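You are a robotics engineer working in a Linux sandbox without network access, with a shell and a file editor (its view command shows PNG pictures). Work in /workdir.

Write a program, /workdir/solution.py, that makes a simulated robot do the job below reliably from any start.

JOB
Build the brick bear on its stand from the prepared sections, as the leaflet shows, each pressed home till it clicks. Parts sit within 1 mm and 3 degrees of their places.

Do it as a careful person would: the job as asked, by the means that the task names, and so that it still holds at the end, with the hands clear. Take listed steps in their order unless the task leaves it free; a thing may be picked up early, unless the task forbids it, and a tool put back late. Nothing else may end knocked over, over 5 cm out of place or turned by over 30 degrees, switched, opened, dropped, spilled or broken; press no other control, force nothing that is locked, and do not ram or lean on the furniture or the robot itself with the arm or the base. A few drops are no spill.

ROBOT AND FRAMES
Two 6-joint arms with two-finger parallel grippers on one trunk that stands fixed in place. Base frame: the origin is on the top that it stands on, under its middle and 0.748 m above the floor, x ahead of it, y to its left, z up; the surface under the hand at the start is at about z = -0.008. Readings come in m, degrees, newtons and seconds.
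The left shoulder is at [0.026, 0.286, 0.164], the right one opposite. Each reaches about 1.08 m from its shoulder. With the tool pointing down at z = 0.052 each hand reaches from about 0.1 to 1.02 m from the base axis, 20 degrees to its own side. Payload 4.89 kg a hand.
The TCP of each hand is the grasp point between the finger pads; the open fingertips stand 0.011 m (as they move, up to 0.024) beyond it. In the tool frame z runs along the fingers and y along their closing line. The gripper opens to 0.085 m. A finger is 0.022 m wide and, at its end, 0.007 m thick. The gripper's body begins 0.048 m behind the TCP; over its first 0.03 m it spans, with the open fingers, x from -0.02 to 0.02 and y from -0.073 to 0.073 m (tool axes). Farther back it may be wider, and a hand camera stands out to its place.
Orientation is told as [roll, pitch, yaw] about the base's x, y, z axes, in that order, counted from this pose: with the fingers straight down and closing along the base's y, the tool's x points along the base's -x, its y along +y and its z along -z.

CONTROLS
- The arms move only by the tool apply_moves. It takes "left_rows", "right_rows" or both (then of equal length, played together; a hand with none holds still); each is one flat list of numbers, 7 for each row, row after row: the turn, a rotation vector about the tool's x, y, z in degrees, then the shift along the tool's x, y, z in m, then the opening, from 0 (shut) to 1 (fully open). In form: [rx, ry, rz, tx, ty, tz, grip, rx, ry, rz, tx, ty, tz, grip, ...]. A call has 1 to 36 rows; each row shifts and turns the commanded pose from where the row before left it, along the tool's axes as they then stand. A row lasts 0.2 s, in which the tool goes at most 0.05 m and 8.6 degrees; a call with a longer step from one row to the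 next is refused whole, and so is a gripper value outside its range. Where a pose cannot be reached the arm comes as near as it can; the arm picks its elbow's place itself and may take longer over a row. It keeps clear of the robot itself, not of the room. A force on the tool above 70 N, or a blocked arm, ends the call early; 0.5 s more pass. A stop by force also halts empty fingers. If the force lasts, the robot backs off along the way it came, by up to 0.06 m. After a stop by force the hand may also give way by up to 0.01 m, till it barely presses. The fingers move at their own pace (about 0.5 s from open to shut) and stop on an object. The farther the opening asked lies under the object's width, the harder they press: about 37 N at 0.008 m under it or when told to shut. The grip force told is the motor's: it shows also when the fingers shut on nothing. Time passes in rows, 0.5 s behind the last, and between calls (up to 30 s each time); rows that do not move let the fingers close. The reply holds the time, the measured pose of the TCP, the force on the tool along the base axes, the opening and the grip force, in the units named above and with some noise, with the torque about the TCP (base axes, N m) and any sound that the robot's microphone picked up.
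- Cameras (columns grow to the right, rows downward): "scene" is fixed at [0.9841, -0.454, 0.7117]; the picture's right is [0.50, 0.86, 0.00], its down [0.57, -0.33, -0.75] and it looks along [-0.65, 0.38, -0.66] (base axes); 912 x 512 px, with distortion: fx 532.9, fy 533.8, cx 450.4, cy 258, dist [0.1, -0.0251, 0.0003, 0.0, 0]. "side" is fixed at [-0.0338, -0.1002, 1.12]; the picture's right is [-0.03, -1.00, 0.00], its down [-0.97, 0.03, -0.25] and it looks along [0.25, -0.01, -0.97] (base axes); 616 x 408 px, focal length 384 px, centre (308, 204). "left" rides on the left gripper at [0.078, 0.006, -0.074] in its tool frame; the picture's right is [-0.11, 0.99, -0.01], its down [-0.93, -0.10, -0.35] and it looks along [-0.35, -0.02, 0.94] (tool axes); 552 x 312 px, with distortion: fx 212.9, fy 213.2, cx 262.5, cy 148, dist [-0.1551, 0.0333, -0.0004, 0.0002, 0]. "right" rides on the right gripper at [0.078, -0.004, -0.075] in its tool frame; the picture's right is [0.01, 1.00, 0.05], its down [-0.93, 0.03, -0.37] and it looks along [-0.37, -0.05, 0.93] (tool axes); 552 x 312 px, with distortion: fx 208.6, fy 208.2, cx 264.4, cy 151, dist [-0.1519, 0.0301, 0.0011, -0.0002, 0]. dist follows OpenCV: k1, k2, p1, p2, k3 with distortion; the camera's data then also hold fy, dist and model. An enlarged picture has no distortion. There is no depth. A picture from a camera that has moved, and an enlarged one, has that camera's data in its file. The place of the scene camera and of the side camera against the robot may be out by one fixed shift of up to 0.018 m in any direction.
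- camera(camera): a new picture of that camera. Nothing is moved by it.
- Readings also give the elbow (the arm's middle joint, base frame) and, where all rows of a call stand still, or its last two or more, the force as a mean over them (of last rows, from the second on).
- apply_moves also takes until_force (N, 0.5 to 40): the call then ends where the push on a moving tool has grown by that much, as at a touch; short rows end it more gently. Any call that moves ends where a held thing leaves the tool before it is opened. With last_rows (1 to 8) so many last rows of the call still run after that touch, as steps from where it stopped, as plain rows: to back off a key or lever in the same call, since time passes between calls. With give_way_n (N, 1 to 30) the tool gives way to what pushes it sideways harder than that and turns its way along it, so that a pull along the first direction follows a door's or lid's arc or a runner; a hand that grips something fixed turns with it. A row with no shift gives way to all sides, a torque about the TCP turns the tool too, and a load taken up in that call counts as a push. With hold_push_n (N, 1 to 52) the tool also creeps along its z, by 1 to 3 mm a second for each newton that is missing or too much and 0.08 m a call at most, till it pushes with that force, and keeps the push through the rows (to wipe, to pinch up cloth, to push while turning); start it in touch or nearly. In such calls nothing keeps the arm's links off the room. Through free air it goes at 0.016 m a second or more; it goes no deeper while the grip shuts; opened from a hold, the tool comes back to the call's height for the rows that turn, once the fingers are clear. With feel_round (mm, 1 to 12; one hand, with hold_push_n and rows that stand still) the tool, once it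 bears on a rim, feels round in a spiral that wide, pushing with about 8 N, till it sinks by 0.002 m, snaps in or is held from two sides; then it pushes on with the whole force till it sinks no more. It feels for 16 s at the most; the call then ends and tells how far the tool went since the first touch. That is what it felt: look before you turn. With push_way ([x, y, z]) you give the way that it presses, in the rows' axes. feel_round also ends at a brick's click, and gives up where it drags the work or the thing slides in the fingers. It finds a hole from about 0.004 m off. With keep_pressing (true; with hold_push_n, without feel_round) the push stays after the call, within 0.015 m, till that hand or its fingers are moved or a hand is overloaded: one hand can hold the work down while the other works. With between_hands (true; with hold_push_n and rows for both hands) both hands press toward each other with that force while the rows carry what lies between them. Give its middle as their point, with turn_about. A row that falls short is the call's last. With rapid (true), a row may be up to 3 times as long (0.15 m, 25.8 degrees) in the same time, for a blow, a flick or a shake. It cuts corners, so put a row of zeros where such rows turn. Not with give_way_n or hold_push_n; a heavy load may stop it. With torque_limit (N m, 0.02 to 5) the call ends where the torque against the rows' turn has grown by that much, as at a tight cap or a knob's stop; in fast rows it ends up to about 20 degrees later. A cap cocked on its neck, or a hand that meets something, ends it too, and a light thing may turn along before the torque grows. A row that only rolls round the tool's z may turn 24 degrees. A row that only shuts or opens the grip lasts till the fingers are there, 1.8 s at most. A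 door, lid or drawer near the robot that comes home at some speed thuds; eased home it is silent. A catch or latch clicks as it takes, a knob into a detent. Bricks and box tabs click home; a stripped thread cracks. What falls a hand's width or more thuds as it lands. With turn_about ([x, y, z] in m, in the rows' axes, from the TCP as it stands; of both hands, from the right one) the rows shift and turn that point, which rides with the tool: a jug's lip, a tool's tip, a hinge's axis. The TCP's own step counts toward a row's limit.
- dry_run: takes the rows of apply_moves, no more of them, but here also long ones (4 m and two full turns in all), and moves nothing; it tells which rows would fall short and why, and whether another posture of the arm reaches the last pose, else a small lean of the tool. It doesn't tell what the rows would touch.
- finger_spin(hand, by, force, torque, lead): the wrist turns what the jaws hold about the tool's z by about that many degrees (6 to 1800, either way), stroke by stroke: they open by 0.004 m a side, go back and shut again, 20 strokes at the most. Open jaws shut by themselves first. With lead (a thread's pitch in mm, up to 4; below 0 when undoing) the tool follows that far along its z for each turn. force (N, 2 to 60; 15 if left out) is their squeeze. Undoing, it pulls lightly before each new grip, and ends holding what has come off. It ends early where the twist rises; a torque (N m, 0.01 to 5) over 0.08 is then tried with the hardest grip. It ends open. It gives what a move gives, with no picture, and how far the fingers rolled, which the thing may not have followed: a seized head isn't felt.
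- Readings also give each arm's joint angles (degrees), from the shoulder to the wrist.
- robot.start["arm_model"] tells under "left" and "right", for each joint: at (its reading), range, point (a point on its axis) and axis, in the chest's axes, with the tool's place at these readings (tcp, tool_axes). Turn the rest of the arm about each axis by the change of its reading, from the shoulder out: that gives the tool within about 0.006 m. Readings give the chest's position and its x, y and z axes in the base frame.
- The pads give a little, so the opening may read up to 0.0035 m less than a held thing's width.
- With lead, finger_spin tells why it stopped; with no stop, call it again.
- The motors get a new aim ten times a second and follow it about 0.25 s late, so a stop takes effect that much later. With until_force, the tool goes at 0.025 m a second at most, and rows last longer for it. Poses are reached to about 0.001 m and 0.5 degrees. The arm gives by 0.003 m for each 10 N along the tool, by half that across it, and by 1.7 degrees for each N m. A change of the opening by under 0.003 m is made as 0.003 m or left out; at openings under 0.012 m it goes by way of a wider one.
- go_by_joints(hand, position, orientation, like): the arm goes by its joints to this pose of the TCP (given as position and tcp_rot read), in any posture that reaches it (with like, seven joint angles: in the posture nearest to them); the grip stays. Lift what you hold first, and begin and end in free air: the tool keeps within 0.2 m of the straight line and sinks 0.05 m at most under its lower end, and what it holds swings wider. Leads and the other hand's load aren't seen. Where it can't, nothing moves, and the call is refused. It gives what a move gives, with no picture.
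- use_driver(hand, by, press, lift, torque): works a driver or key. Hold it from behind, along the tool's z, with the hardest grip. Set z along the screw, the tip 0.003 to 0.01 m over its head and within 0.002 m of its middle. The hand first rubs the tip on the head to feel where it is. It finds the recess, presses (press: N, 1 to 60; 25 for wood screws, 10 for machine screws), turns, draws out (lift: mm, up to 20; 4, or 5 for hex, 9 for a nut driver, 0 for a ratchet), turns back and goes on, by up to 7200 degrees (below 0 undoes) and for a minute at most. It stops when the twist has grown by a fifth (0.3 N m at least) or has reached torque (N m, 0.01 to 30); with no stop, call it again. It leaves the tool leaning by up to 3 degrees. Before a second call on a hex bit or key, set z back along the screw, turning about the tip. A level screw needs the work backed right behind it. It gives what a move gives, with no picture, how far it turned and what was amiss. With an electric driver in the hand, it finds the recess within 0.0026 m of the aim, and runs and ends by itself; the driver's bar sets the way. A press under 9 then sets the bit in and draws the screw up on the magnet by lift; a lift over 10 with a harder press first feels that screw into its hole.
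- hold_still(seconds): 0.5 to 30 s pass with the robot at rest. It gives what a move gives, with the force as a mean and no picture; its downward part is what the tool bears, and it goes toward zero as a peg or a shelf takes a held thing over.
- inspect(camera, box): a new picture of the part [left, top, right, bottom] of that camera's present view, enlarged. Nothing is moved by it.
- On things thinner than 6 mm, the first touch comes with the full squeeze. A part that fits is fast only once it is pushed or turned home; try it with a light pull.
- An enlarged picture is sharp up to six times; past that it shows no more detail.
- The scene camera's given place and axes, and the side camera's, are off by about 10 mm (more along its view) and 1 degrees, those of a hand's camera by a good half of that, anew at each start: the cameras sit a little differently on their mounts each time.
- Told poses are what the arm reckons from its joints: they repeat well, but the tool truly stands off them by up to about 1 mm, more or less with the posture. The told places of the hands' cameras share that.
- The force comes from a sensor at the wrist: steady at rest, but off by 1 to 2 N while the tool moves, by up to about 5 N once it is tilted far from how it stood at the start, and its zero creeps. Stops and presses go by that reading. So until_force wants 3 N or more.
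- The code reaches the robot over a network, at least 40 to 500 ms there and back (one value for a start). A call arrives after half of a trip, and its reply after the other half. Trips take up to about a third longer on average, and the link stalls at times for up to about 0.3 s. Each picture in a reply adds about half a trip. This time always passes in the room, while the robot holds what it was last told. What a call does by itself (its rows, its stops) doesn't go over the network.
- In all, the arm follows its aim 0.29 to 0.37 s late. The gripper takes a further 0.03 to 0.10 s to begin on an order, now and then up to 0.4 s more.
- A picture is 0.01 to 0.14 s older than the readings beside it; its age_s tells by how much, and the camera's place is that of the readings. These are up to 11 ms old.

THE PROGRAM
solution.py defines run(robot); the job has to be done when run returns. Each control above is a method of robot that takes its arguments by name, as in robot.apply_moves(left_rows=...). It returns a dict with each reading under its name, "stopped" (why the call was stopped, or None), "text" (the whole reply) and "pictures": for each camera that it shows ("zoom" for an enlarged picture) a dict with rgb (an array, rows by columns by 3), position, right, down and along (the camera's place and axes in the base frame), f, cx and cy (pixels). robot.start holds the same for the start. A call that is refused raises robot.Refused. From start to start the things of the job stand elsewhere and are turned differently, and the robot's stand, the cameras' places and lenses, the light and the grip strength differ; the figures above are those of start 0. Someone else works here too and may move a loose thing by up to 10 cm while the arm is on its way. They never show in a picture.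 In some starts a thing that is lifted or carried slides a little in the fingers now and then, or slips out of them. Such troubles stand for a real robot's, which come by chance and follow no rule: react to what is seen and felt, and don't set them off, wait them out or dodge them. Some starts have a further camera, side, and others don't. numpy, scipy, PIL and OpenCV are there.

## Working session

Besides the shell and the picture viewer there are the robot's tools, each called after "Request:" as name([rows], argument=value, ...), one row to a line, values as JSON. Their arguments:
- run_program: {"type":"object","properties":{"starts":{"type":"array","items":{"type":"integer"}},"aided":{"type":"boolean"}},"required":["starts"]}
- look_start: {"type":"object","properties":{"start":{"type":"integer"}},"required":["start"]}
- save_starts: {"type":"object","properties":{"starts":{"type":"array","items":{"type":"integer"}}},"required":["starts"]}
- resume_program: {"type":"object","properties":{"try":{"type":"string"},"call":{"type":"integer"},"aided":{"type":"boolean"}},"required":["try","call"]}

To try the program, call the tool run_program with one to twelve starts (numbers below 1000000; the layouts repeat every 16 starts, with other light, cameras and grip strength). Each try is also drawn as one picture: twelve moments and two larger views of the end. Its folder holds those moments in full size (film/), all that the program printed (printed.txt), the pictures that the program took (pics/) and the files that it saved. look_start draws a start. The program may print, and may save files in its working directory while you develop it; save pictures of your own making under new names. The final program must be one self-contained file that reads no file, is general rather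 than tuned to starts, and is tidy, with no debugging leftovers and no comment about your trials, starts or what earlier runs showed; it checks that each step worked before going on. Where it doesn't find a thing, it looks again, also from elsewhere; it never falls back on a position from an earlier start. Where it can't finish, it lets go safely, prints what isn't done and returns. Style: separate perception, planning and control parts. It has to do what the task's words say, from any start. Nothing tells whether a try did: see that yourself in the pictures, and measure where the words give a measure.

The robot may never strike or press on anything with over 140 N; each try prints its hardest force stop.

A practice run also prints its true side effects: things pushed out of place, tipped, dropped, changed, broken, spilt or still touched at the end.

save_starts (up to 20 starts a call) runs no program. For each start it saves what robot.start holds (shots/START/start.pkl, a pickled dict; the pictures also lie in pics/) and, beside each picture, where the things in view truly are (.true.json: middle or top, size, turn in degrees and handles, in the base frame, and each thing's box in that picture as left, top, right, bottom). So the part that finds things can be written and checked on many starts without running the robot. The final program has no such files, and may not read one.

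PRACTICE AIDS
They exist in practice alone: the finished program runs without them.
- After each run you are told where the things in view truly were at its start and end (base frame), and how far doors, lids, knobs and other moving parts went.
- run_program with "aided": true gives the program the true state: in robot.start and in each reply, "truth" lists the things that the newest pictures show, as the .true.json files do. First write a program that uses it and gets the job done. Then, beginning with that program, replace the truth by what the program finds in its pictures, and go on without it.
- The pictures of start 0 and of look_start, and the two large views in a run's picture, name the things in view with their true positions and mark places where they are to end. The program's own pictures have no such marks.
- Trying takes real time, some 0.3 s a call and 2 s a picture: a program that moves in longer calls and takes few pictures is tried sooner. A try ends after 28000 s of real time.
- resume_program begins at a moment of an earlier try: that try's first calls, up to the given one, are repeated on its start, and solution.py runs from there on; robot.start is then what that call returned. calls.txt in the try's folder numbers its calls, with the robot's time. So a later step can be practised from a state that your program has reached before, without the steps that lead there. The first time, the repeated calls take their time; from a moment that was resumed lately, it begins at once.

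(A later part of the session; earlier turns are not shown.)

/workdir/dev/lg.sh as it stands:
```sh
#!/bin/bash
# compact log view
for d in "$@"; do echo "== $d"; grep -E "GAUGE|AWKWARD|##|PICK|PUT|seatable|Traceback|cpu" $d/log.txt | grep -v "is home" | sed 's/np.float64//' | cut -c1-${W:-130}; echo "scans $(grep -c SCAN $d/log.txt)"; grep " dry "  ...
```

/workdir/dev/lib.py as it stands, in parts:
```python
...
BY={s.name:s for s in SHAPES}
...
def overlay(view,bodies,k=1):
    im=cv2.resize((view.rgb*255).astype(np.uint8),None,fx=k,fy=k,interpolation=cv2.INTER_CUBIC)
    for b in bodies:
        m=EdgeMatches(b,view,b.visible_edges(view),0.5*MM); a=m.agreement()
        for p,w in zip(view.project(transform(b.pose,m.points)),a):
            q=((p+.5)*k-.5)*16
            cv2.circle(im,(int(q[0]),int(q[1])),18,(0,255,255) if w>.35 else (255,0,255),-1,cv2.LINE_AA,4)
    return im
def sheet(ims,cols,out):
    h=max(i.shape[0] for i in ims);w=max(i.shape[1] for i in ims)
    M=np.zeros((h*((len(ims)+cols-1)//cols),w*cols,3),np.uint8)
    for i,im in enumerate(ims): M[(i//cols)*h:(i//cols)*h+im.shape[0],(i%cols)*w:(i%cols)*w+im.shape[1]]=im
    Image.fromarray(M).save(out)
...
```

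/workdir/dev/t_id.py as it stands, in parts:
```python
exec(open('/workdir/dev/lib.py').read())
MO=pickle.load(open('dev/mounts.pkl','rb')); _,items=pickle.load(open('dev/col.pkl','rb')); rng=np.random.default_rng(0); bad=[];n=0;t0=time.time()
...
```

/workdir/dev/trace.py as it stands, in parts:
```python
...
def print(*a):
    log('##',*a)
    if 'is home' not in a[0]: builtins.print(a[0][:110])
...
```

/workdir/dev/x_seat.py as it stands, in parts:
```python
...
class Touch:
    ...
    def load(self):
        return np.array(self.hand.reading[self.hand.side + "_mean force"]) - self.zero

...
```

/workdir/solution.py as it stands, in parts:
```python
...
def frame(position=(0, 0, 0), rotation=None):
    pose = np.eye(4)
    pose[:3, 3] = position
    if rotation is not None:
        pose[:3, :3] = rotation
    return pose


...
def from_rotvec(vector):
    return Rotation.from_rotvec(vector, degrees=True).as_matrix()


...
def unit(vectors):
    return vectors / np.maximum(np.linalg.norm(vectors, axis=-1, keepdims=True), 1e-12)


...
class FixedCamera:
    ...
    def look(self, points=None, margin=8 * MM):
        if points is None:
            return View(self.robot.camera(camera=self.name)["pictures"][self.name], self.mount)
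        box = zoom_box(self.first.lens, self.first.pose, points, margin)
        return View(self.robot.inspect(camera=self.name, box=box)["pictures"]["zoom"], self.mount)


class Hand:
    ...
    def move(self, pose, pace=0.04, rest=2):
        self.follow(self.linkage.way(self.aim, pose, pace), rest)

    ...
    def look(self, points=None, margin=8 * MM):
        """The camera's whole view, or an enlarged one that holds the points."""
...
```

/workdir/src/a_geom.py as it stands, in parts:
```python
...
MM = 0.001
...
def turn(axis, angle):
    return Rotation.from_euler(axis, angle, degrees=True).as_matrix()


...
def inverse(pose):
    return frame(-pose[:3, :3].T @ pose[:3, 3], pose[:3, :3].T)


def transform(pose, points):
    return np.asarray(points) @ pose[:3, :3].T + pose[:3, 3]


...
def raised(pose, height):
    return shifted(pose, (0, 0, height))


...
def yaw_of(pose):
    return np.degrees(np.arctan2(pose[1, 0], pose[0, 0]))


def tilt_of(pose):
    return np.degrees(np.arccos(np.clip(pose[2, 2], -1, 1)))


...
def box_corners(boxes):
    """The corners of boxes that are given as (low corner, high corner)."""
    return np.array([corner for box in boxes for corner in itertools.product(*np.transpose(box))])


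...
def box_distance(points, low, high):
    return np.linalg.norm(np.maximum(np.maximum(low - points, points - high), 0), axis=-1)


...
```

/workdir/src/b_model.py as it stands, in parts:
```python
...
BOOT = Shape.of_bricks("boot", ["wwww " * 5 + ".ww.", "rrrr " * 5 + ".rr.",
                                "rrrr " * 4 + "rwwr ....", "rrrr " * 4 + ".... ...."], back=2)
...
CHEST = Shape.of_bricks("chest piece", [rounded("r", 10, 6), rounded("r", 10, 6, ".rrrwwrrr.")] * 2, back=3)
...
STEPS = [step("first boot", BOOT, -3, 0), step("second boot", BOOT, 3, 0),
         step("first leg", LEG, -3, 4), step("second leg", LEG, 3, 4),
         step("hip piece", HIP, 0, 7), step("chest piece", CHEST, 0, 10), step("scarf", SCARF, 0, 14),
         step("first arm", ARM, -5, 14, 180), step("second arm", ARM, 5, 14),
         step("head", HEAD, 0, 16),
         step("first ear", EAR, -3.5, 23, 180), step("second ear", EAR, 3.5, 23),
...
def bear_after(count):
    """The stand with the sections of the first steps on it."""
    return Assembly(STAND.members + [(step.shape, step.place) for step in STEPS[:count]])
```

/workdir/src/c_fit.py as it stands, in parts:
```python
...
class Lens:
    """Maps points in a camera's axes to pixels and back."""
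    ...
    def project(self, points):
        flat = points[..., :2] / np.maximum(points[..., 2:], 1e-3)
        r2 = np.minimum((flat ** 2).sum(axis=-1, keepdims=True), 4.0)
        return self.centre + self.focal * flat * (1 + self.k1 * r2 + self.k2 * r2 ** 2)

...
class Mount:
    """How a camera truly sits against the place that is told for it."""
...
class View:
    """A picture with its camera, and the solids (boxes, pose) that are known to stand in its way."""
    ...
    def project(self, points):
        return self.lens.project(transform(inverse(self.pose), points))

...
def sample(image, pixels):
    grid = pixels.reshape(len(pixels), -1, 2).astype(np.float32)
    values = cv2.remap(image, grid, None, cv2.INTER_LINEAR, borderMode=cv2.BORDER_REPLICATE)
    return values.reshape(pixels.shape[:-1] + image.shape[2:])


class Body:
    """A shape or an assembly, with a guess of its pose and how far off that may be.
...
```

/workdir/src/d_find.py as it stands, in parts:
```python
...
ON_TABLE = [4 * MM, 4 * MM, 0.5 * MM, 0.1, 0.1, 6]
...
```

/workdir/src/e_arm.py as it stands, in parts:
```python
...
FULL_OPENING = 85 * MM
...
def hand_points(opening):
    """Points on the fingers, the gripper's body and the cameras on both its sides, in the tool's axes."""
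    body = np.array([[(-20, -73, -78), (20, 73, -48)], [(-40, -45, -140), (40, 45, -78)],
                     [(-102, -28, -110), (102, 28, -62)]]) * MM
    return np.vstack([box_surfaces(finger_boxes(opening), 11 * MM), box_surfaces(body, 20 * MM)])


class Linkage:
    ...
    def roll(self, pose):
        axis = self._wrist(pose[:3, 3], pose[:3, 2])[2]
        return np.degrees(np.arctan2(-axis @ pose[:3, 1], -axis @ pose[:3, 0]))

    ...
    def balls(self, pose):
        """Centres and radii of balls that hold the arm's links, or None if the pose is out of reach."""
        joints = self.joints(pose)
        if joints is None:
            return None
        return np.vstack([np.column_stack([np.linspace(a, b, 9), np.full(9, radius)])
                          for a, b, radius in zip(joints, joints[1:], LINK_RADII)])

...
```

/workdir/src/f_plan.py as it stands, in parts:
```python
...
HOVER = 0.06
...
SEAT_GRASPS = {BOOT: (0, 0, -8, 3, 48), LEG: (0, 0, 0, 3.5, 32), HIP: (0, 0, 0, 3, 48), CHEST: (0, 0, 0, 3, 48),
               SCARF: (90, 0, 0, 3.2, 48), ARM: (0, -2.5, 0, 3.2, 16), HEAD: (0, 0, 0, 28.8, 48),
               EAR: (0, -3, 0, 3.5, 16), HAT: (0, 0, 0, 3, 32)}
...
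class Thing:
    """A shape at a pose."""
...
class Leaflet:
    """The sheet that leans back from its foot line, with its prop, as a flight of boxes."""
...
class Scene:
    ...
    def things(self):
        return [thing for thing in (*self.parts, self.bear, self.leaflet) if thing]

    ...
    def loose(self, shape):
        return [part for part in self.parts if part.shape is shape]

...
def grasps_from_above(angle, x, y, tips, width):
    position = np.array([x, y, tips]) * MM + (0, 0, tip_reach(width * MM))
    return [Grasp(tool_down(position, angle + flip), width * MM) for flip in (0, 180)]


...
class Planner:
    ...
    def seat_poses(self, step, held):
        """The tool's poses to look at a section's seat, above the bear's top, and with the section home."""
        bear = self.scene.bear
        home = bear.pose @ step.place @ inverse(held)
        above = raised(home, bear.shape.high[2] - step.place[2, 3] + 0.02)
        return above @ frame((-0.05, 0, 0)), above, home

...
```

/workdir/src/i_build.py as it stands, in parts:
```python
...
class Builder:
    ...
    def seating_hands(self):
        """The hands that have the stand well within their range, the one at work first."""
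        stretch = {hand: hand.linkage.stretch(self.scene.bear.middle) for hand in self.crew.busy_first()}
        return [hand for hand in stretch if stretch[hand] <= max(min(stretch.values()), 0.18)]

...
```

```bash
cd /workdir && cat >> dev/lib.py <<'E'
def load_rec(d):
    R=pickle.load(open(f'/workdir/runs/{d}/rec.pkl','rb'))
    return R
def rview(r):
    pic=dict(r['picture']); pic['rgb']=cv2.imdecode(pic['rgb'],1)
    m=Mount(); m.error,m.gauged=r['error'],r['gauged']
    return View(pic,m,r['screens'],r.get('tool'))
def rshapes(r): return [bear_after(r['done']) if n=='bear' else BY[n] for n in r['shapes']]
def pw(T): return np.round(T[:3,3]*1000,1).tolist(),round(float(yaw_of(T)),1),round(float(tilt_of(T)),1)
def rshow(r):
    v=rview(r); b=[]
    if r['kind']=='id' and r['result']:
        n,pose=r['result'][:2]; b=[Body(bear_after(r['done']) if n=='bear' else BY[n],pose,ON_TABLE,[v])]
    if r['kind']=='hand': b=[Body(BY[r['shape']],v.tool@r['result'],ON_TABLE,[v])]
    return overlay(v,b)
E
cat > dev/r.py <<'E'
exec(open('/workdir/dev/lib.py').read())
ims=[]
for a in sys.argv[2:]:
    d,ii=a.split(':'); R=load_rec(d)
    for i in ii.split(','):
        im=rshow(R[int(i)]); cv2.putText(im,d+':'+i,(4,14),0,0.45,(0,255,0)); ims.append(im)
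sheet(ims,int(sys.argv[1]),'/tmp/r.png')
E
python3 dev/r.py 2 025_start0:31,32; grep -B3 -A6 "hip piece is not" runs/025_start7/log.txt | cut -c1-130;  grep -B3 "lies otherwise" runs/025_start4/log.txt | cut -c1-130; grep scarf runs/025_start4/log.txt | head -3
```

```text
452 id 33 [312.0, -294.0, -4.0] 1 False None
455 SCAN ('left', ([308.1, -289.6, 279.2], 132.7, 179.6))
455 id 34 [330.0, -402.0, -4.0] 8 False ('hip piece', ([339.0, -379.0, -4.6], -46.6, 0.0), '0.63 2.49')
455 ## Setback: the hip piece is not where it was.
457 STEP hip piece
457 PICK left hip piece ([339.0, -379.0, -4.6], -46.6, 0.0) roll 15 w 0.048
463 id 35 [334.0, -384.0, -5.0] 1 False ('hip piece', ([339.0, -379.1, -4.8], -46.4, 0.0), '0.79 2.39')
467 id 36 [343.0, -383.0, -5.0] 1 False ('hip piece', ([339.4, -379.3, -4.7], -46.5, 0.0), '0.76 2.69')
480 inhand 37 [-0.15 0.01 -0.06 0.01 0.02 -0.06]
480 bear [ 0.61 0.08 -0.07 -0. -0. -0.15] 0.85
186 PUT left ([401.2, -80.3, -9.1], 89.8, 0.0)
186 PICK left scarf ([278.7, -413.8, -9.1], -70.4, 0.0) roll -4 w 0.056
190 id 29 [276.0, -418.0, -9.0] 1 False ('scarf', ([275.9, -410.5, -9.2], 19.5, 0.0), '0.90 3.28')
190 ## Setback: the scarf lies otherwise than was planned for.
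15 id 4 [288.0, -382.0, 0.0] 10 False ('scarf', ([280.8, -413.1, -19.6], -70.7, 0.5), '0.78 1.95')
145 part scarf ([278.7, -413.8, -8.6], -70.4, 0.0) AWKWARD
186 PICK left scarf ([278.7, -413.8, -9.1], -70.4, 0.0) roll -4 w 0.056
```

View /tmp/r.png

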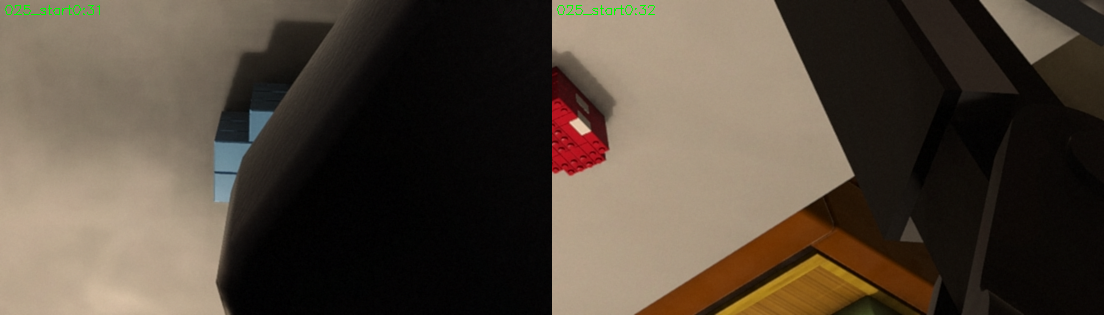

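```bash
cd /workdir && ls runs/025_start0/film | head -30 | tr '\n' ' '; python3 - <<'E'
from PIL import Image
import glob
fs=sorted(glob.glob('/workdir/runs/025_start0/film/*'))
im=Image.open(fs[9]); print(im.size, fs[9]); im.save('/tmp/a.png')
E
```

```text
00_0s.png 01_28s.png 02_55s.png 03_82s.png 04_111s.png 05_148s.png 06_175s.png 07_222s.png 08_277s.png 09_346s.png 10_429s.png 11_529s.png (640, 400) /workdir/runs/025_start0/film/09_346s.png
```

View /tmp/a.png

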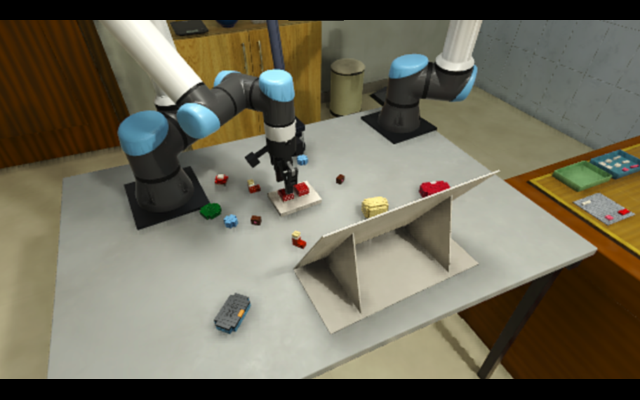

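```bash
cd /workdir && python3 - <<'E'
exec(open('/workdir/dev/lib.py').read())
R=load_rec('025_start0')
ims=[]
def draw(v,k=1):
    im=cv2.resize((v.rgb**0.6*255).astype(np.uint8),None,fx=k,fy=k,interpolation=cv2.INTER_CUBIC)
    for z in (0,0.05,0.1,0.15,0.2):
      for r in (0.025,0.05):
        if z>0.06 and r>0.03: continue
        P=np.array([(r*np.cos(a),r*np.sin(a),z) for a in np.linspace(0,6.28,24)])
        q=((v.project(P)+.5)*k-.5).astype(np.int32)
        cv2.polylines(im,[q],True,(0,255,0) if r<0.03 else (255,0,0),1)
    return im
S=pickle.load(open('shots/0/start.pkl','rb'))
v=View(S['pictures']['scene'],Mount()); im=draw(v,3); c=(v.project(np.array([0,0,0.08]))*3).astype(int)
ims.append(im[c[1]-156:c[1]+156,c[0]-276:c[0]+276])
for i in (15,36,38):
    ims.append(draw(rview(R[i]))); print(pw(rview(R[i]).pose))
print(pw(rview(R[31]).pose))
sheet(ims,2,'/tmp/r.png')
print(S['arm_model']['left']['range'], S['arm_model']['left']['point'][0],S['arm_model']['right']['point'][0])
E
```

```text
([297.9, -105.8, 412.9], -96.0, 159.6)
([157.9, -36.0, 351.2], -118.2, 157.9)
([157.9, -36.0, 351.2], -118.2, 157.9)
([39.6, -38.0, 149.7], 121.6, 157.7)
[[-170.0, 170.0], [-95.0, 112.0], [0.0, 0.0], [2.0, 164.0], [-66.0, 273.0], [-170.0, 170.0], [-175.0, 175.0]] [0.06, 0.42, 0.0] [0.06, -0.42, 0.0]
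```

View /tmp/r.png

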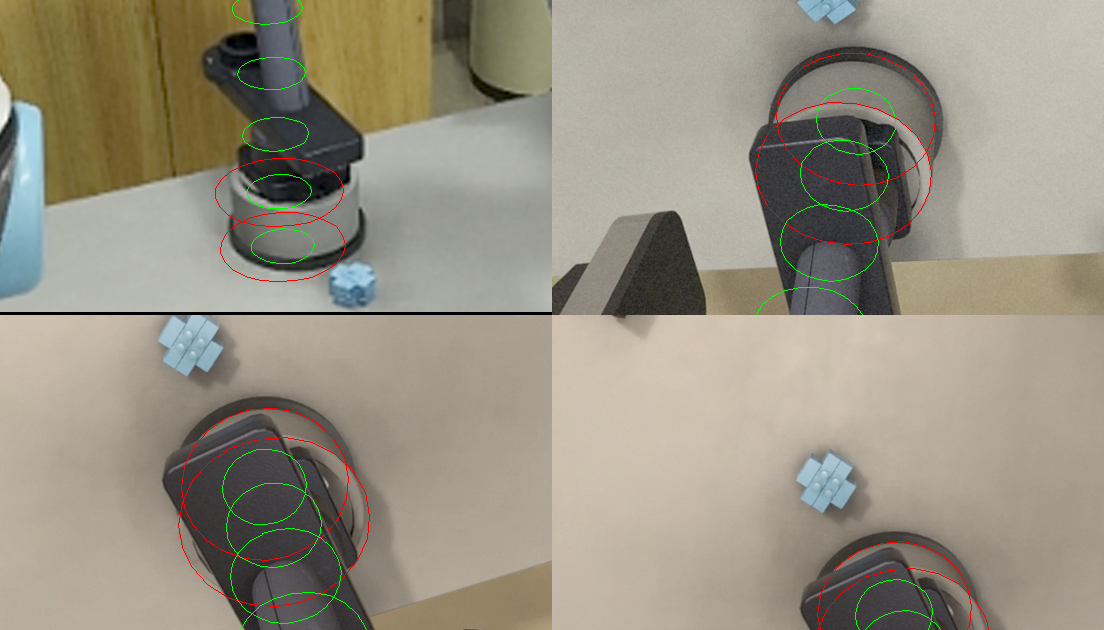

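```bash
cd /workdir && cat >> dev/lib.py <<'E'
class FakeRobot:
    class Refused(Exception): pass
    def __init__(s,n): s.start=pickle.load(open(f'/workdir/shots/{n%16}/start.pkl','rb'))
    def dry_run(s,**k): return dict(text='every row is in reach')
def load_snap(d,pat='*',i=-1):
    f=sorted(glob.glob(f'/workdir/runs/{d}/snap_{pat}.pkl'),key=lambda f:int(f.split('_')[-1][:-4]))[i]; S=pickle.load(open(f,'rb'))
    b=Builder(FakeRobot(int(d.split('start')[1]))); sc=b.scene; sc.level=S['level']; b.crew.done=S['done']
    sc.parts=[Thing(BY[n],p) for n,p in S['parts']]; sc.bear=Thing(bear_after(S['done']),S['bear'])
    if S['leaflet']: sc.leaflet=Thing(Leaflet(S['leaflet'][0][0,1,0]*2),S['leaflet'][1])
    for h,x in zip(b.crew.hands,S['hands']):
        for k in('aim','opening','clicks','parked','level'): setattr(h,k,x[k])
        h.mount.error,h.mount.gauged=x['error'],True
    return b
def why(h,pose,opening=FULL_OPENING,without=()):
    L=h.linkage.balls(pose)
    if L is None: return 'reach/roll %.0f'%h.linkage.roll(pose)
    P=transform(pose,hand_points(opening))@np.eye(3,4); out=[]
    for t in h.plan.scene.things():
        if t in without: continue
        for nm,B in(('link',L),('hand',P)):
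            d=box_distance(transform(inverse(t.pose),B[:,:3])[:,None],t.shape.boxes[:,0],t.shape.boxes[:,1]).min(axis=1)-B[:,3]
            if d.min()<0.008: out.append((getattr(t.shape,'name',type(t.shape).__name__),nm,int(d.argmin()//9) if nm=='link' else np.round(hand_points(opening)[d.argmin()]*1000).tolist(),round(float(d.min()*1000))))
    return out
E
python3 - <<'E'
exec(open('/workdir/dev/lib.py').read())
for d,shape in(('025_start7',CHEST),('025_start11',CHEST),('025_start4',BOOT)):
    b=load_snap(d); st=STEPS[b.crew.done]; print(d,st.name,[h.side for h in b.seating_hands()],pw(b.scene.leaflet.pose),b.scene.leaflet.shape.boxes[-1].ravel())
    for h in b.crew.hands:
        for g in grasps_from_above(*SEAT_GRASPS[shape]):
            p=b.scene.loose(shape)[0]; t=p.pose@g.tool
            print(' ',h.side,'pick',why(h,t,g.width+.007,[p]),'hover',why(h,raised(t,HOVER)),'seat',[why(h,q,g.width+.008,[b.scene.bear]) for q in h.plan.seat_poses(st,inverse(g.tool))])
E
dev/lg.sh runs/025_start{4,7,11} | grep -A1 "^scans"
```

```text
025_start7 chest piece ['left', 'right'] ([560.1, -10.4, -4.1], -3.5, 0.0) [ 0.07 -0.23  0.    0.21  0.23  0.29]
  left pick [('Leaflet', 'hand', [20.0, -73.0, -48.0], 0)] hover [] seat [[], [], []]
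  left pick [('Leaflet', 'hand', [-20.0, 73.0, -48.0], 0)] hover [] seat [[], [], []]
  right pick [('Leaflet', 'hand', [20.0, -73.0, -48.0], 0)] hover [] seat [[], [], []]
  right pick [('Leaflet', 'hand', [-20.0, 73.0, -48.0], 0)] hover [] seat [[], [], []]
025_start11 chest piece ['right'] ([516.8, 60.6, -2.8], 3.7, 0.0) [ 0.07 -0.23  0.    0.21  0.23  0.28]
  left pick reach/roll -170 hover reach/roll -170 seat [[], [], []]
  left pick [('Leaflet', 'hand', [-102.0, -28.0, -110.0], 0)] hover [('Leaflet', 'hand', [-102.0, -28.0, -78.0], 0)] seat [[], [], []]
  right pick [('Leaflet', 'hand', [83.0, -28.0, -62.0], 0)] hover [('Leaflet', 'hand', [102.0, -28.0, -78.0], 0)] seat [[], [], []]
  right pick [('Leaflet', 'hand', [-102.0, -28.0, -110.0], 0)] hover [('Leaflet', 'hand', [-102.0, -28.0, -78.0], 0)] seat [[], [], []]
025_start4 first boot ['right'] ([520.8, -40.1, -8.6], 1.3, 0.0) [ 0.07 -0.23  0.    0.21  0.23  0.28]
  left pick [] hover [] seat [[('Leaflet', 'hand', [-102.0, 9.0, -110.0], 0)], [], []]
  left pick [] hover [] seat [[], [], []]
  right pick [] hover [] seat [[('Leaflet', 'hand', [-102.0, 9.0, -110.0], 0)], [], []]
  right pick [] hover [] seat ['reach/roll -172', 'reach/roll -173', 'reach/roll -173']
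scans 2
 6 r the arm would meet the other arm; sh;
--
scans 2

--
scans 4
 9 r the arm would meet the other arm; sh;
```

```bash
cd /workdir && python3 - <<'E'
exec(open('/workdir/dev/lib.py').read())
import json
ims=[]
for n,side in((0,'left'),(3,'left'),(5,'right'),(7,'left')):
    S=pickle.load(open(f'shots/{n}/start.pkl','rb'))
    b=Builder(FakeRobot(n)); h=b.crew.hands[side=='right']
    v=View(S['pictures']['scene'],Mount()); k=3 if side=='left' else 1.5
    im=cv2.resize((v.rgb**0.5*255).astype(np.uint8),None,fx=k,fy=k,interpolation=cv2.INTER_CUBIC)
    for p in v.project(transform(h.pose,box_corners(np.array([[(-102, -28, -110), (102, 28, -62)]])*MM))): cv2.circle(im,tuple(int(x) for x in p*k),2,(255,0,0),-1)
    im=np.pad(im,((300,300),(300,300),(0,0)))
    c=(v.project(transform(h.pose,np.array([0,0,-0.06])))*k).astype(int)+300
    ims.append(im[c[1]-156:c[1]+156,c[0]-220:c[0]+220])
sheet(ims,2,'/tmp/r.png')
for n in range(0,16,3):
    f=glob.glob(f'shots/{n}/pics/*scene.true.json')[0]; T=json.load(open(f)); T=T if isinstance(T,list) else T.get('things',T)
    print([ {k:v for k,v in t.items() if k in('centre','size','yaw','foot_top_z')} for t in T if 'leaflet' in t['name']])
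E
```

```text
[{'centre': [0.574, -0.025, 0.118], 'size': [0.401, 0.184, 0.253], 'yaw': -92.0, 'foot_top_z': [-0.008, 0.245]}]
[{'centre': [0.64, -0.125, 0.119], 'size': [0.405, 0.186, 0.256], 'yaw': -91.0, 'foot_top_z': [-0.009, 0.246]}]
[{'centre': [0.648, 0.097, 0.126], 'size': [0.417, 0.191, 0.263], 'yaw': -90.0, 'foot_top_z': [-0.005, 0.258]}]
[{'centre': [0.66, 0.03, 0.13], 'size': [0.429, 0.197, 0.271], 'yaw': -94.0, 'foot_top_z': [-0.006, 0.265]}]
[{'centre': [0.638, 0.054, 0.14], 'size': [0.444, 0.204, 0.281], 'yaw': -93.0, 'foot_top_z': [-0.001, 0.28]}]
[{'centre': [0.598, -0.124, 0.128], 'size': [0.407, 0.187, 0.257], 'yaw': -90.0, 'foot_top_z': [-0.001, 0.256]}]
```

View /tmp/r.png

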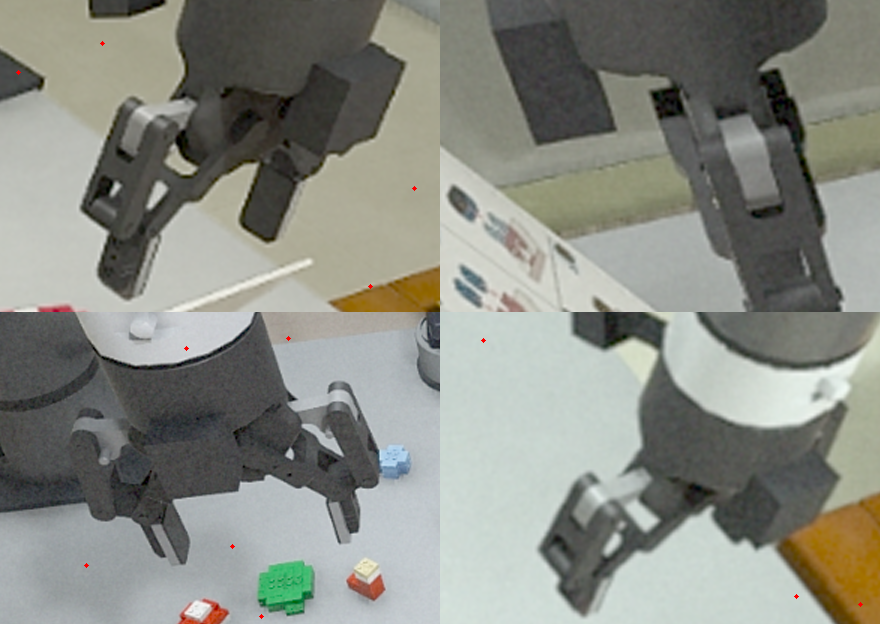

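```bash
cd /workdir && cat > dev/x20.py <<'E'
import pickle
def run(robot):
    b=Builder(robot); h=b.crew.hands[1]; cam=[c for c in b.crew.fixed if c.name=='scene'][0]; P=cam.first.pose
    out=[]
    pos=P[:3,3]+0.5*P[:3,2]+0.06*P[:3,1]-0.05*P[:3,0]
    z=unit(np.cross(unit(pos-0.1*P[:3,1]-P[:3,3]),P[:3,0])); x0=unit(np.cross(z,pos-P[:3,3]))
    for a in (0,90,180,270):
        x=from_rotvec(a*z)@x0
        T=frame(pos,np.column_stack([x,np.cross(z,x),z]))
        if abs(h.linkage.roll(T))>168: continue
        h.move(T)
        v=cam.look(transform(h.pose,np.array([[0,0,-0.1]])),0.125)
        out.append((v.rgb,v.lens,v.told,h.pose))
    pickle.dump([(r,l.__dict__,t,p) for r,l,t,p in out],open('d.pkl','wb'))
E
cat src/*.py dev/x20.py > solution.py
```

```text
(no output)
```

Request:
run_program(starts=[0], aided=true)

```text
start 0: the program ran to its end; ended at 23 s after 9 calls; force stops 0; side effects: none; picture: runs/026_start0/film.png
truly, at the start (base frame, m): weighted stand middle [0.253, -0.107, 0.001], turned -91.0 degrees; brick bear boot middle [0.292, -0.001, 0.005], turned 31.0 degrees; brick bear boot middle [0.141, 0.273, 0.005], turned -129.0 degrees; brick bear leg middle [0.099, -0.002, 0.002], turned -150.0 degrees; brick bear leg middle [0.256, -0.298, 0.002], turned -48.0 degrees; brick bear hip piece middle [0.52, -0.386, 0.002], turned 130.0 degrees; brick bear chest piece middle [0.425, 0.262, 0.005], turned -111.0 degrees; brick bear scarf middle [0.186, -0.328, -0.001], turned -162.0 degrees; brick bear arm middle [0.156, -0.191, 0.011], turned -95.0 degrees; brick bear arm middle [0.412, -0.174, 0.011], turned -149.0 degrees; brick bear head middle [0.406, 0.061, 0.015], turned -105.0 degrees; brick bear ear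 middle [0.244, 0.053, 0.001], turned 119.0 degrees; brick bear ear middle [0.285, -0.238, 0.001], turned -129.0 degrees; brick bear hat middle [0.072, -0.263, 0.005], turned -34.0 degrees; leaflet middle [0.574, -0.025, 0.118], turned -92.0 degrees
truly, at the end (base frame, m): weighted stand middle [0.253, -0.107, 0.001], turned -91.0 degrees; brick bear boot middle [0.292, -0.001, 0.005], turned 31.0 degrees; brick bear boot middle [0.141, 0.273, 0.005], turned -129.0 degrees; brick bear leg middle [0.099, -0.002, 0.002], turned -150.0 degrees; brick bear leg middle [0.256, -0.298, 0.002], turned -48.0 degrees; brick bear hip piece middle [0.52, -0.386, 0.002], turned 130.0 degrees; brick bear chest piece middle [0.425, 0.262, 0.005], turned -111.0 degrees; brick bear scarf middle [0.186, -0.328, -0.001], turned -162.0 degrees; brick bear arm middle [0.156, -0.191, 0.011], turned -95.0 degrees; brick bear arm middle [0.412, -0.174, 0.011], turned -149.0 degrees; brick bear head middle [0.406, 0.061, 0.015], turned -105.0 degrees; brick bear ear middle [0.244, 0.053, 0.001], turned 119.0 degrees; brick bear ear middle [0.285, -0.238, 0.001], turned -129.0 degrees; brick bear hat middle [0.072, -0.263, 0.005], turned -34.0 degrees; leaflet middle [0.574, -0.025, 0.118], turned -92.0 degrees
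```

```bash
cd /workdir && python3 - <<'E'
exec(open('/workdir/dev/lib.py').read())
D=pickle.load(open('runs/026_start0/d.pkl','rb')); ims=[]
for rgb,l,told,T in D:
    L=Lens.__new__(Lens); L.__dict__.update(l)
    e=transform(inverse(T),told[:3,3]); ax=0 if abs(e[1])>abs(e[0]) else 1
    u,w=np.meshgrid(np.arange(-130,130,0.7),np.arange(-215,25,0.7))
    P=np.zeros(u.shape+(3,)); P[...,ax]=u*MM; P[...,2]=w*MM
    im=(sample(rgb,L.project(transform(inverse(told)@T,P)))**0.5*255).astype(np.uint8).copy()
    for g in range(-120,121,20): cv2.line(im,(int((g+130)/.7),0),(int((g+130)/.7),999),(255,0,0) if g%100==0 else (0,200,0),1)
    for g in range(-200,21,20): cv2.line(im,(0,int((g+215)/.7)),(999,int((g+215)/.7)),(255,0,0) if g%100==0 else (0,200,0),1)
    cv2.putText(im,'xy'[ax]+str(np.round(e,2)),(3,12),0,0.4,(0,0,255)); ims.append(im)
sheet(ims,2,'/tmp/r.png')
E
```

```text
(no output)
```

View /tmp/r.png

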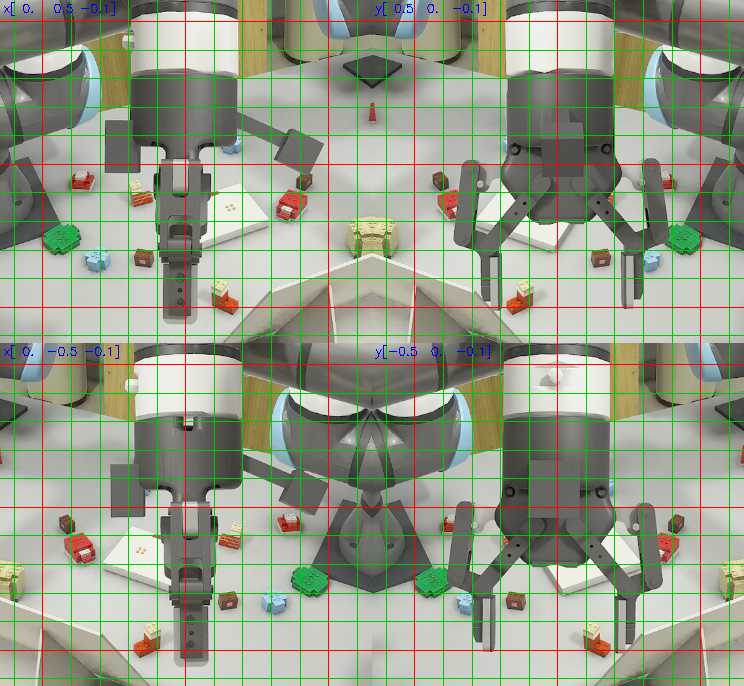

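```bash
cd /workdir && python3 - <<'E'
exec(open('/workdir/dev/lib.py').read())
import json
B=np.array([[h.bracket[:3,3]*1000 for h in Builder(FakeRobot(n)).crew.hands] for n in range(16)]).reshape(-1,3); print(B.min(0),B.max(0))
ims=[]
for n in (0,7,4,11):
    f=glob.glob(f'shots/{n}/pics/*scene.true.json')[0]; T=json.load(open(f)); T=T if isinstance(T,list) else T.get('things',T)
    t=[t for t in T if 'leaflet' in t['name']][0]; w,d,h=t['size']; P=frame((*t['centre'][:2],t['foot_top_z'][0]),turn('z',t['yaw']+90))@frame((-d/2,0,0))
    b=load_snap(f'025_start{n}'); print(n,pw(P),w,pw(b.scene.leaflet.pose),b.scene.leaflet.shape.boxes[0,1,0]*2)
    S=pickle.load(open(f'shots/{n}/start.pkl','rb')); v=View(S['pictures']['scene'],Mount()); im=(v.rgb*255).astype(np.uint8).copy()
    for s in(-1,1):
        cv2.polylines(im,[v.project(transform(P,[(0,s*w/2,0),(h*np.tan(np.radians(20)),s*w/2,h)])).astype(np.int32)],False,(255,0,0))
        cv2.polylines(im,[v.project(transform(P,[(0,s*w/2,0),(h*np.tan(np.radians(30)),s*w/2,h)])).astype(np.int32)],False,(0,160,0))
    c=v.project(np.array(t['centre'])).astype(int)+300; im=np.pad(im,((300,300),(300,300),(0,0))); ims.append(im[c[1]-150:c[1]+150,c[0]-220:c[0]+220])
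sheet(ims,2,'/tmp/r.png')
E
```

```text
[ 70.6   -4.93 -81.1 ] [ 85.29   6.23 -69.5 ]
0 ([482.1, -21.8, -8.0], -2.0, 0.0) 0.401 ([480.8, -26.0, -8.1], -1.3, 0.0) 0.3881288115735949
7 ([562.1, -5.1, -4.0], -3.0, 0.0) 0.409 ([560.1, -10.4, -4.1], -3.5, 0.0) 0.41880760776824655
4 ([522.5, -37.8, -9.0], 1.0, 0.0) 0.437 ([520.8, -40.1, -8.6], 1.3, 0.0) 0.4120419648430569
11 ([521.7, 60.3, -3.0], 4.0, 0.0) 0.421 ([516.8, 60.6, -2.8], 3.7, 0.0) 0.4126967018986456
```

View /tmp/r.png

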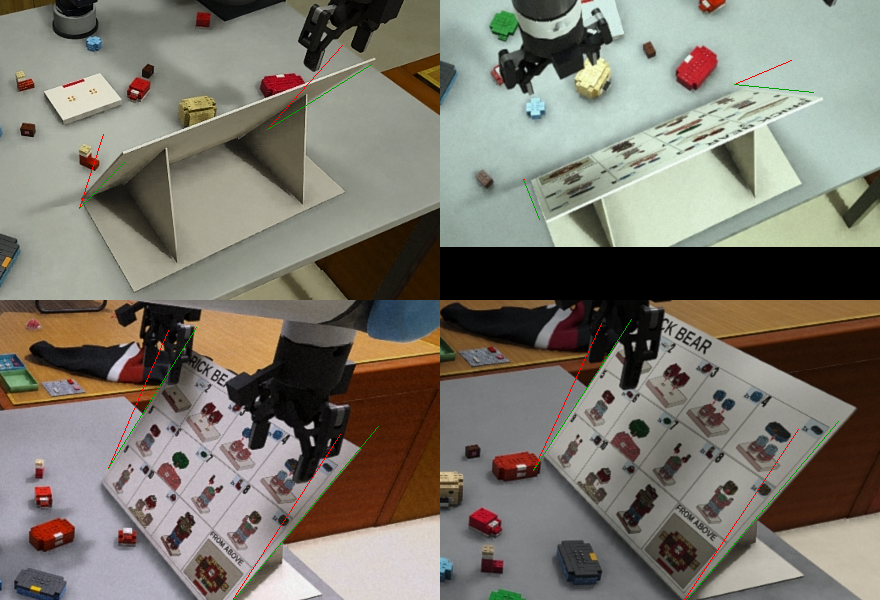

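```bash
cd /workdir && grep -vE "^[0-9]+ (push|hover|press|find_studs|part|dry) " runs/025_start11/log.txt | awk '$1>140 && $1<720' | sed -E 's/the force on the tool changed.*got/touch/; s/np.float64//' | cut -c1-120
```

```text
145 id 24 [124.0, 245.0, -3.0] 1 False ('bear', ([130.1, 240.8, -5.2], 162.6, 1.0), '0.94 3.05')
152 id 25 [125.0, 240.0, -3.0] 1 False ('bear', ([118.9, 237.8, -5.8], 162.6, 0.7), '0.96 3.04')
158 id 26 [124.0, 247.0, -3.0] 1 False ('bear', ([47.1, 222.1, -7.3], 160.5, 1.1), '0.93 1.65')
164 id 27 [119.0, 242.0, -3.0] 1 False ('bear', ([38.7, 228.0, -6.6], 160.6, 0.8), '0.91 2.70')
164 GAUGE [0. 0. 0. 0. 0. 0.] level -0.0028 [0.94 0.96 0.93 0.91] None
172 id 28 [434.0, -41.0, -3.0] 1 False ('hip piece', ([439.9, -44.5, -17.3], 79.8, 0.3), '0.68 1.90')
178 id 29 [431.0, -46.0, -3.0] 1 False ('hip piece', ([425.4, -41.8, -6.0], 79.8, 0.6), '0.75 2.24')
184 id 30 [436.0, -39.0, -3.0] 1 False None
190 id 31 [428.0, -39.0, -3.0] 1 False ('hip piece', ([432.7, -35.4, -6.5], 79.9, 0.6), '0.71 2.09')
190 GAUGE [ 2.55 1.23 -4.01 0.24 0.76 0.52] level -0.0028 [0.68 0.75 0.65 0.71] ('hip piece', (0.73), ([430.9, -40.9, -2
190 park right
202 PICK left scarf ([297.2, -102.2, -3.4], 56.7, 0.0) roll 19 w 0.048
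228 id 32 [303.0, -106.0, -3.0] 1 False ('scarf', ([296.8, -101.6, -3.4], 56.7, 0.0), '0.84 3.31')
237 inhand 33 [ 0.39 -0.05 -0.07 0.03 0.01 0.02]
248 ! left stopped in row 15 (left hand): touch None [-0.5 -0.1 0.2]
252 PUT left ([219.5, 83.6, -3.4], 0.2, 0.0)
252 park left
263 STEP first boot
263 PICK right boot ([326.6, 82.7, -2.8], 33.8, 0.0) roll -14 w 0.048
278 id 34 [337.0, 80.0, -3.0] 1 False ('boot', ([326.1, 84.4, -2.8], 33.9, 0.0), '0.78 2.22')
293 inhand 35 [-0.19 0.06 -0.06 0. 0.09 -0. ]
293 bear [ 0.42 -0.08 -0.01 -0. 0. -0.32] 0.02
298 SCAN ('right', ([122.7, 243.4, 280.9], -19.7, 179.8))
298 id 36 [-42.0, -85.0, -3.0] 10 False None
298 id 37 [-37.0, 568.0, -3.0] 10 False None
298 id 38 [63.0, 260.0, -3.0] 10 False ('bear', ([42.0, 223.0, -2.5], 160.5, 0.0), '0.91 2.98')
298 id 39 [-62.0, -32.0, -3.0] 10 False None
298 id 40 [-5.0, -5.0, -3.0] 10 False None
308 inhand 41 [ 0.13 -0.11 -4.71 0.05 -0.02 0. ]
308 ## Setback: the boot slid in the fingers.
310 inhand 42 [-0.01 -0.01 0. 0. 0. -0. ]
322 ! right stopped in row 17 (right hand): touch None [ 0.5 -0.4 1.7]
325 PUT right ([332.6, 59.9, -2.8], 90.0, 0.0)
325 STEP first boot
325 PICK right boot ([332.6, 59.9, -2.8], 90.0, 0.0) roll 44 w 0.048
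328 id 43 [341.0, 67.0, -3.0] 1 False ('boot', ([332.8, 60.2, -2.6], 90.0, 0.0), '0.83 2.89')
342 inhand 44 [ 0.07 -0.04 0.01 0. 0.09 0. ]
342 bear [-0.26 -0.02 0.35 -0.02 -0. -0.01] 0.95
366 ! right None click [-1.6 -1.2 8.52]
367 INSERTED True
369 TAMP
398 TAMPED True 1
398 ## The first boot is home.
398 STEP second boot
398 PICK right boot ([392.6, -317.5, -2.8], 31.8, 0.0) roll 38 w 0.048
405 id 45 [403.0, -321.0, -3.0] 1 False ('boot', ([390.1, -317.4, -2.8], 31.3, 0.0), '0.80 2.52')
422 inhand 46 [-0.02 -0.03 0.01 0. 0.09 0. ]
422 bear [ 0.44 -0.25 0.56 -0.01 -0.02 -0.02] 0.96
450 ! right None click [-1.2 1.76 10.4 ]
452 INSERTED True
454 TAMP
481 TAMPED True 1
481 ## The second boot is home.
481 STEP first leg
481 PICK right leg ([232.6, -10.2, -2.8], 60.8, 0.0) roll 11 w 0.032
488 id 47 [235.0, -6.0, -3.0] 1 False ('leg', ([231.1, -10.8, -2.8], 60.7, 0.0), '0.87 3.31')
502 inhand 48 [ 0.2 -0.08 -4.36 0.02 0.54 0.02]
502 ## Setback: the leg slid in the fingers.
503 inhand 49 [-0.01 -0.02 -0.01 0. -0.02 0. ]
515 ! right stopped in row 17 (right hand): touch None [-0.1 0.5 2.1]
518 PUT right ([340.1, 60.1, -2.8], 90.1, 0.0)
518 STEP first leg
518 PICK right leg ([340.1, 60.1, -2.8], 90.1, 0.0) roll 44 w 0.032
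526 id 50 [341.0, 65.0, -3.0] 1 False ('leg', ([340.0, 59.7, -2.7], 0.0, 0.0), '0.84 3.34')
540 inhand 51 [-0.09 -0.15 0.05 0. -0. 0. ]
540 bear [ 0.48 0.32 0.43 -0. -0.02 0.06] 0.84
568 ! right None click [ 0.11 0.88 10.42]
569 INSERTED True
572 TAMP
600 TAMPED True 1
600 ## The first leg is home.
600 STEP second leg
600 PICK right leg ([383.8, -200.7, -2.8], 11.7, 0.0) roll -2 w 0.032
606 id 52 [389.0, -200.0, -3.0] 1 False ('leg', ([382.4, -199.5, -2.8], 11.8, 0.0), '0.87 3.28')
620 inhand 53 [ 0.39 -0.1 -3.56 0.02 -0.8 0.01]
620 ## Setback: the leg slid in the fingers.
622 inhand 54 [-0.02 0.01 -0.01 0. -0.01 0. ]
634 ! right stopped in row 16 (right hand): touch None [-0.2 0.6 1.9]
637 PUT right ([340.8, 60.5, -2.8], 90.3, 0.0)
637 STEP second leg
637 PICK right leg ([340.8, 60.5, -2.8], 90.3, 0.0) roll 45 w 0.032
644 id 55 [341.0, 66.0, -3.0] 1 False ('leg', ([340.6, 60.0, -2.7], 0.3, 0.0), '0.84 3.33')
659 inhand 56 [ 0.11 -0.03 -0.03 0. 0. 0. ]
659 bear [ 0.19 0.11 0.53 -0.02 0.01 -0.35] 0.83
687 ! right None click [-0.17 0.76 10.45]
689 INSERTED True
691 TAMP
718 TAMPED True 1
718 ## The second leg is home.
718 STEP hip piece
718 PICK right hip piece ([430.9, -40.9, -2.8], 79.6, 0.1) roll 49 w 0.048
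```

```bash
cd /workdir && grep -vE "^[0-9]+ (push|hover|press|find_studs|part|dry) " runs/025_start11/log.txt | awk '$1>=720 && $1<790' | sed -E 's/the force on the tool changed.*got/touch/; s/np.float64//' | cut -c1-130; echo; awk '$1>=343 && $1<399' runs/025_start11/log.txt | cut -c1-100
```

```text
724 id 57 [438.0, -42.0, -3.0] 1 False ('hip piece', ([430.6, -40.5, -2.8], 79.6, 0.1), '0.78 2.25')
729 id 58 [432.0, -36.0, -3.0] 1 False ('hip piece', ([430.6, -41.2, -2.5], 79.7, 0.0), '0.71 2.55')
739 ! right stopped in row 5 (right hand): the held thing left the tool; the commanded pose is now the measured one None [-1.1 0.8
739 ## Setback: the right arm was stopped: stopped in row 5 (right hand): the held thing left the tool; the commanded pose is now 
743 SCAN ('right', ([429.9, -41.6, 279.7], -100.3, 179.8))
743 id 59 [458.0, -37.0, -3.0] 8 False ('hip piece', ([436.1, -37.9, -2.8], 82.1, 0.0), '0.80 2.03')
746 STEP hip piece
746 PICK right hip piece ([436.1, -37.9, -2.8], 82.1, 0.0) roll 51 w 0.048
752 id 60 [443.0, -39.0, -3.0] 1 False ('hip piece', ([435.9, -37.8, -2.6], 81.9, 0.1), '0.77 2.26')
757 id 61 [437.0, -33.0, -3.0] 1 False ('hip piece', ([436.1, -38.6, -2.6], 82.1, 0.0), '0.72 2.58')
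772 inhand 62 [-0.02 0.14 -0.04 -0. 0.16 0. ]
772 bear [-0.7 0.17 0.19 -0. -0.01 0.03] 0.89

349 hover [-0.15 -0.31 3.24] [ 0.01 -0.12 -0.04] [0.54 0.24 0.86]
351 hover [-0.15 -0.31 3.24] [ 0.01 -0.12 -0.04] [0.58 0.22 0.86]
353 push [-0.18 -0.21 2.14] [ 0.01 -0.12 -0.04] [ 0.16 -0.38 -0.05]
354 push [-0.15 0.01 1.14] [ 0.01 -0.12 -0.04] [-0.2 0.13 0.66]
356 push [-0.25 -0.02 1.14] [ 0.01 -0.12 -0.04] [-0.32 0.69 2.91]
358 push [-0.25 -0.02 1.14] [ 0.01 -0.22 -0.04] [-0.65 2.12 7.68]
359 press [-0.25 -0.02 1.14] [ 0.01 -0.12 -0.04] [-0.36 0.86 3.36]
361 find_studs [0.63 0.18 0.84] [-0.09 -0.02 -0.04] [-2.17 -0.95 2.43]
362 push [0.63 0.18 0.84] [-0.09 -0.02 -0.04] [-2.56 -1.47 2.24]
364 push [0.54 0.15 0.74] [ 0.01 -0.12 -0.04] [-1.75 0.72 5.62]
366 ! right None click [-1.6 -1.2 8.52]
366 push [ 0.32 0.18 -0.26] [ 0.01 -0.22 -0.04] [0.53 1.45 7.66]
367 press [ 0.41 0.21 -0.26] [ 0.01 -0.12 -0.04] [-1.46 -0.3 1.34]
367 INSERTED True
369 TAMP
377 hover [ 0.01 -0.32 4.5 ] [-0.1 0.3 0.05] [ 0.12 -0.46 1.48]
378 hover [ 0.01 -0.32 4.5 ] [-0.1 0.3 0.05] [ 0.2 -0.48 1.46]
380 push [-0.39 0.82 3.5 ] [-0.1 0.3 0.05] [ 0.09 0.3 -0.65]
382 push [-0.07 0.82 2.5 ] [-0.1 0.3 0.05] [ 0.16 -0.11 -0.31]
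383 push [-0.04 0.73 2. ] [-0.1 0.2 0.05] [0.33 0.04 0.41]
385 push [-0.04 0.73 1.9 ] [-0.1 0.2 0.05] [0.25 0.37 1.96]
386 push [-0.01 0.63 1.9 ] [-0.1 0.2 0.05] [0.24 1.08 4.28]
388 push [-0.04 0.73 1.7 ] [-0.1 0.2 0.05] [-0.15 2.67 8.79]
390 push [0.06 0.76 1.7 ] [-0.3 0.4 0.05] [-2.6 1.39 12.83]
392 push [-0.04 0.73 1.6 ] [-0.3 0.2 0.05] [-0.57 2.6 17.43]
393 push [-0.07 0.82 1.6 ] [-0.5 0.2 0.05] [-0.29 1.12 21.33]
395 push [-0.1 0.6 1.5] [-0.5 0.2 0.05] [-0.48 2.27 25.98]
396 press [-0.03 0.41 1.8 ] [-0.1 0.2 0.05] [-0.35 1.79 7.86]
398 TAMPED True 1
398 ## The first boot is home.
398 STEP second boot
398 PICK right boot ([392.6, -317.5, -2.8], 31.8, 0.0) roll 38 w 0.048
```

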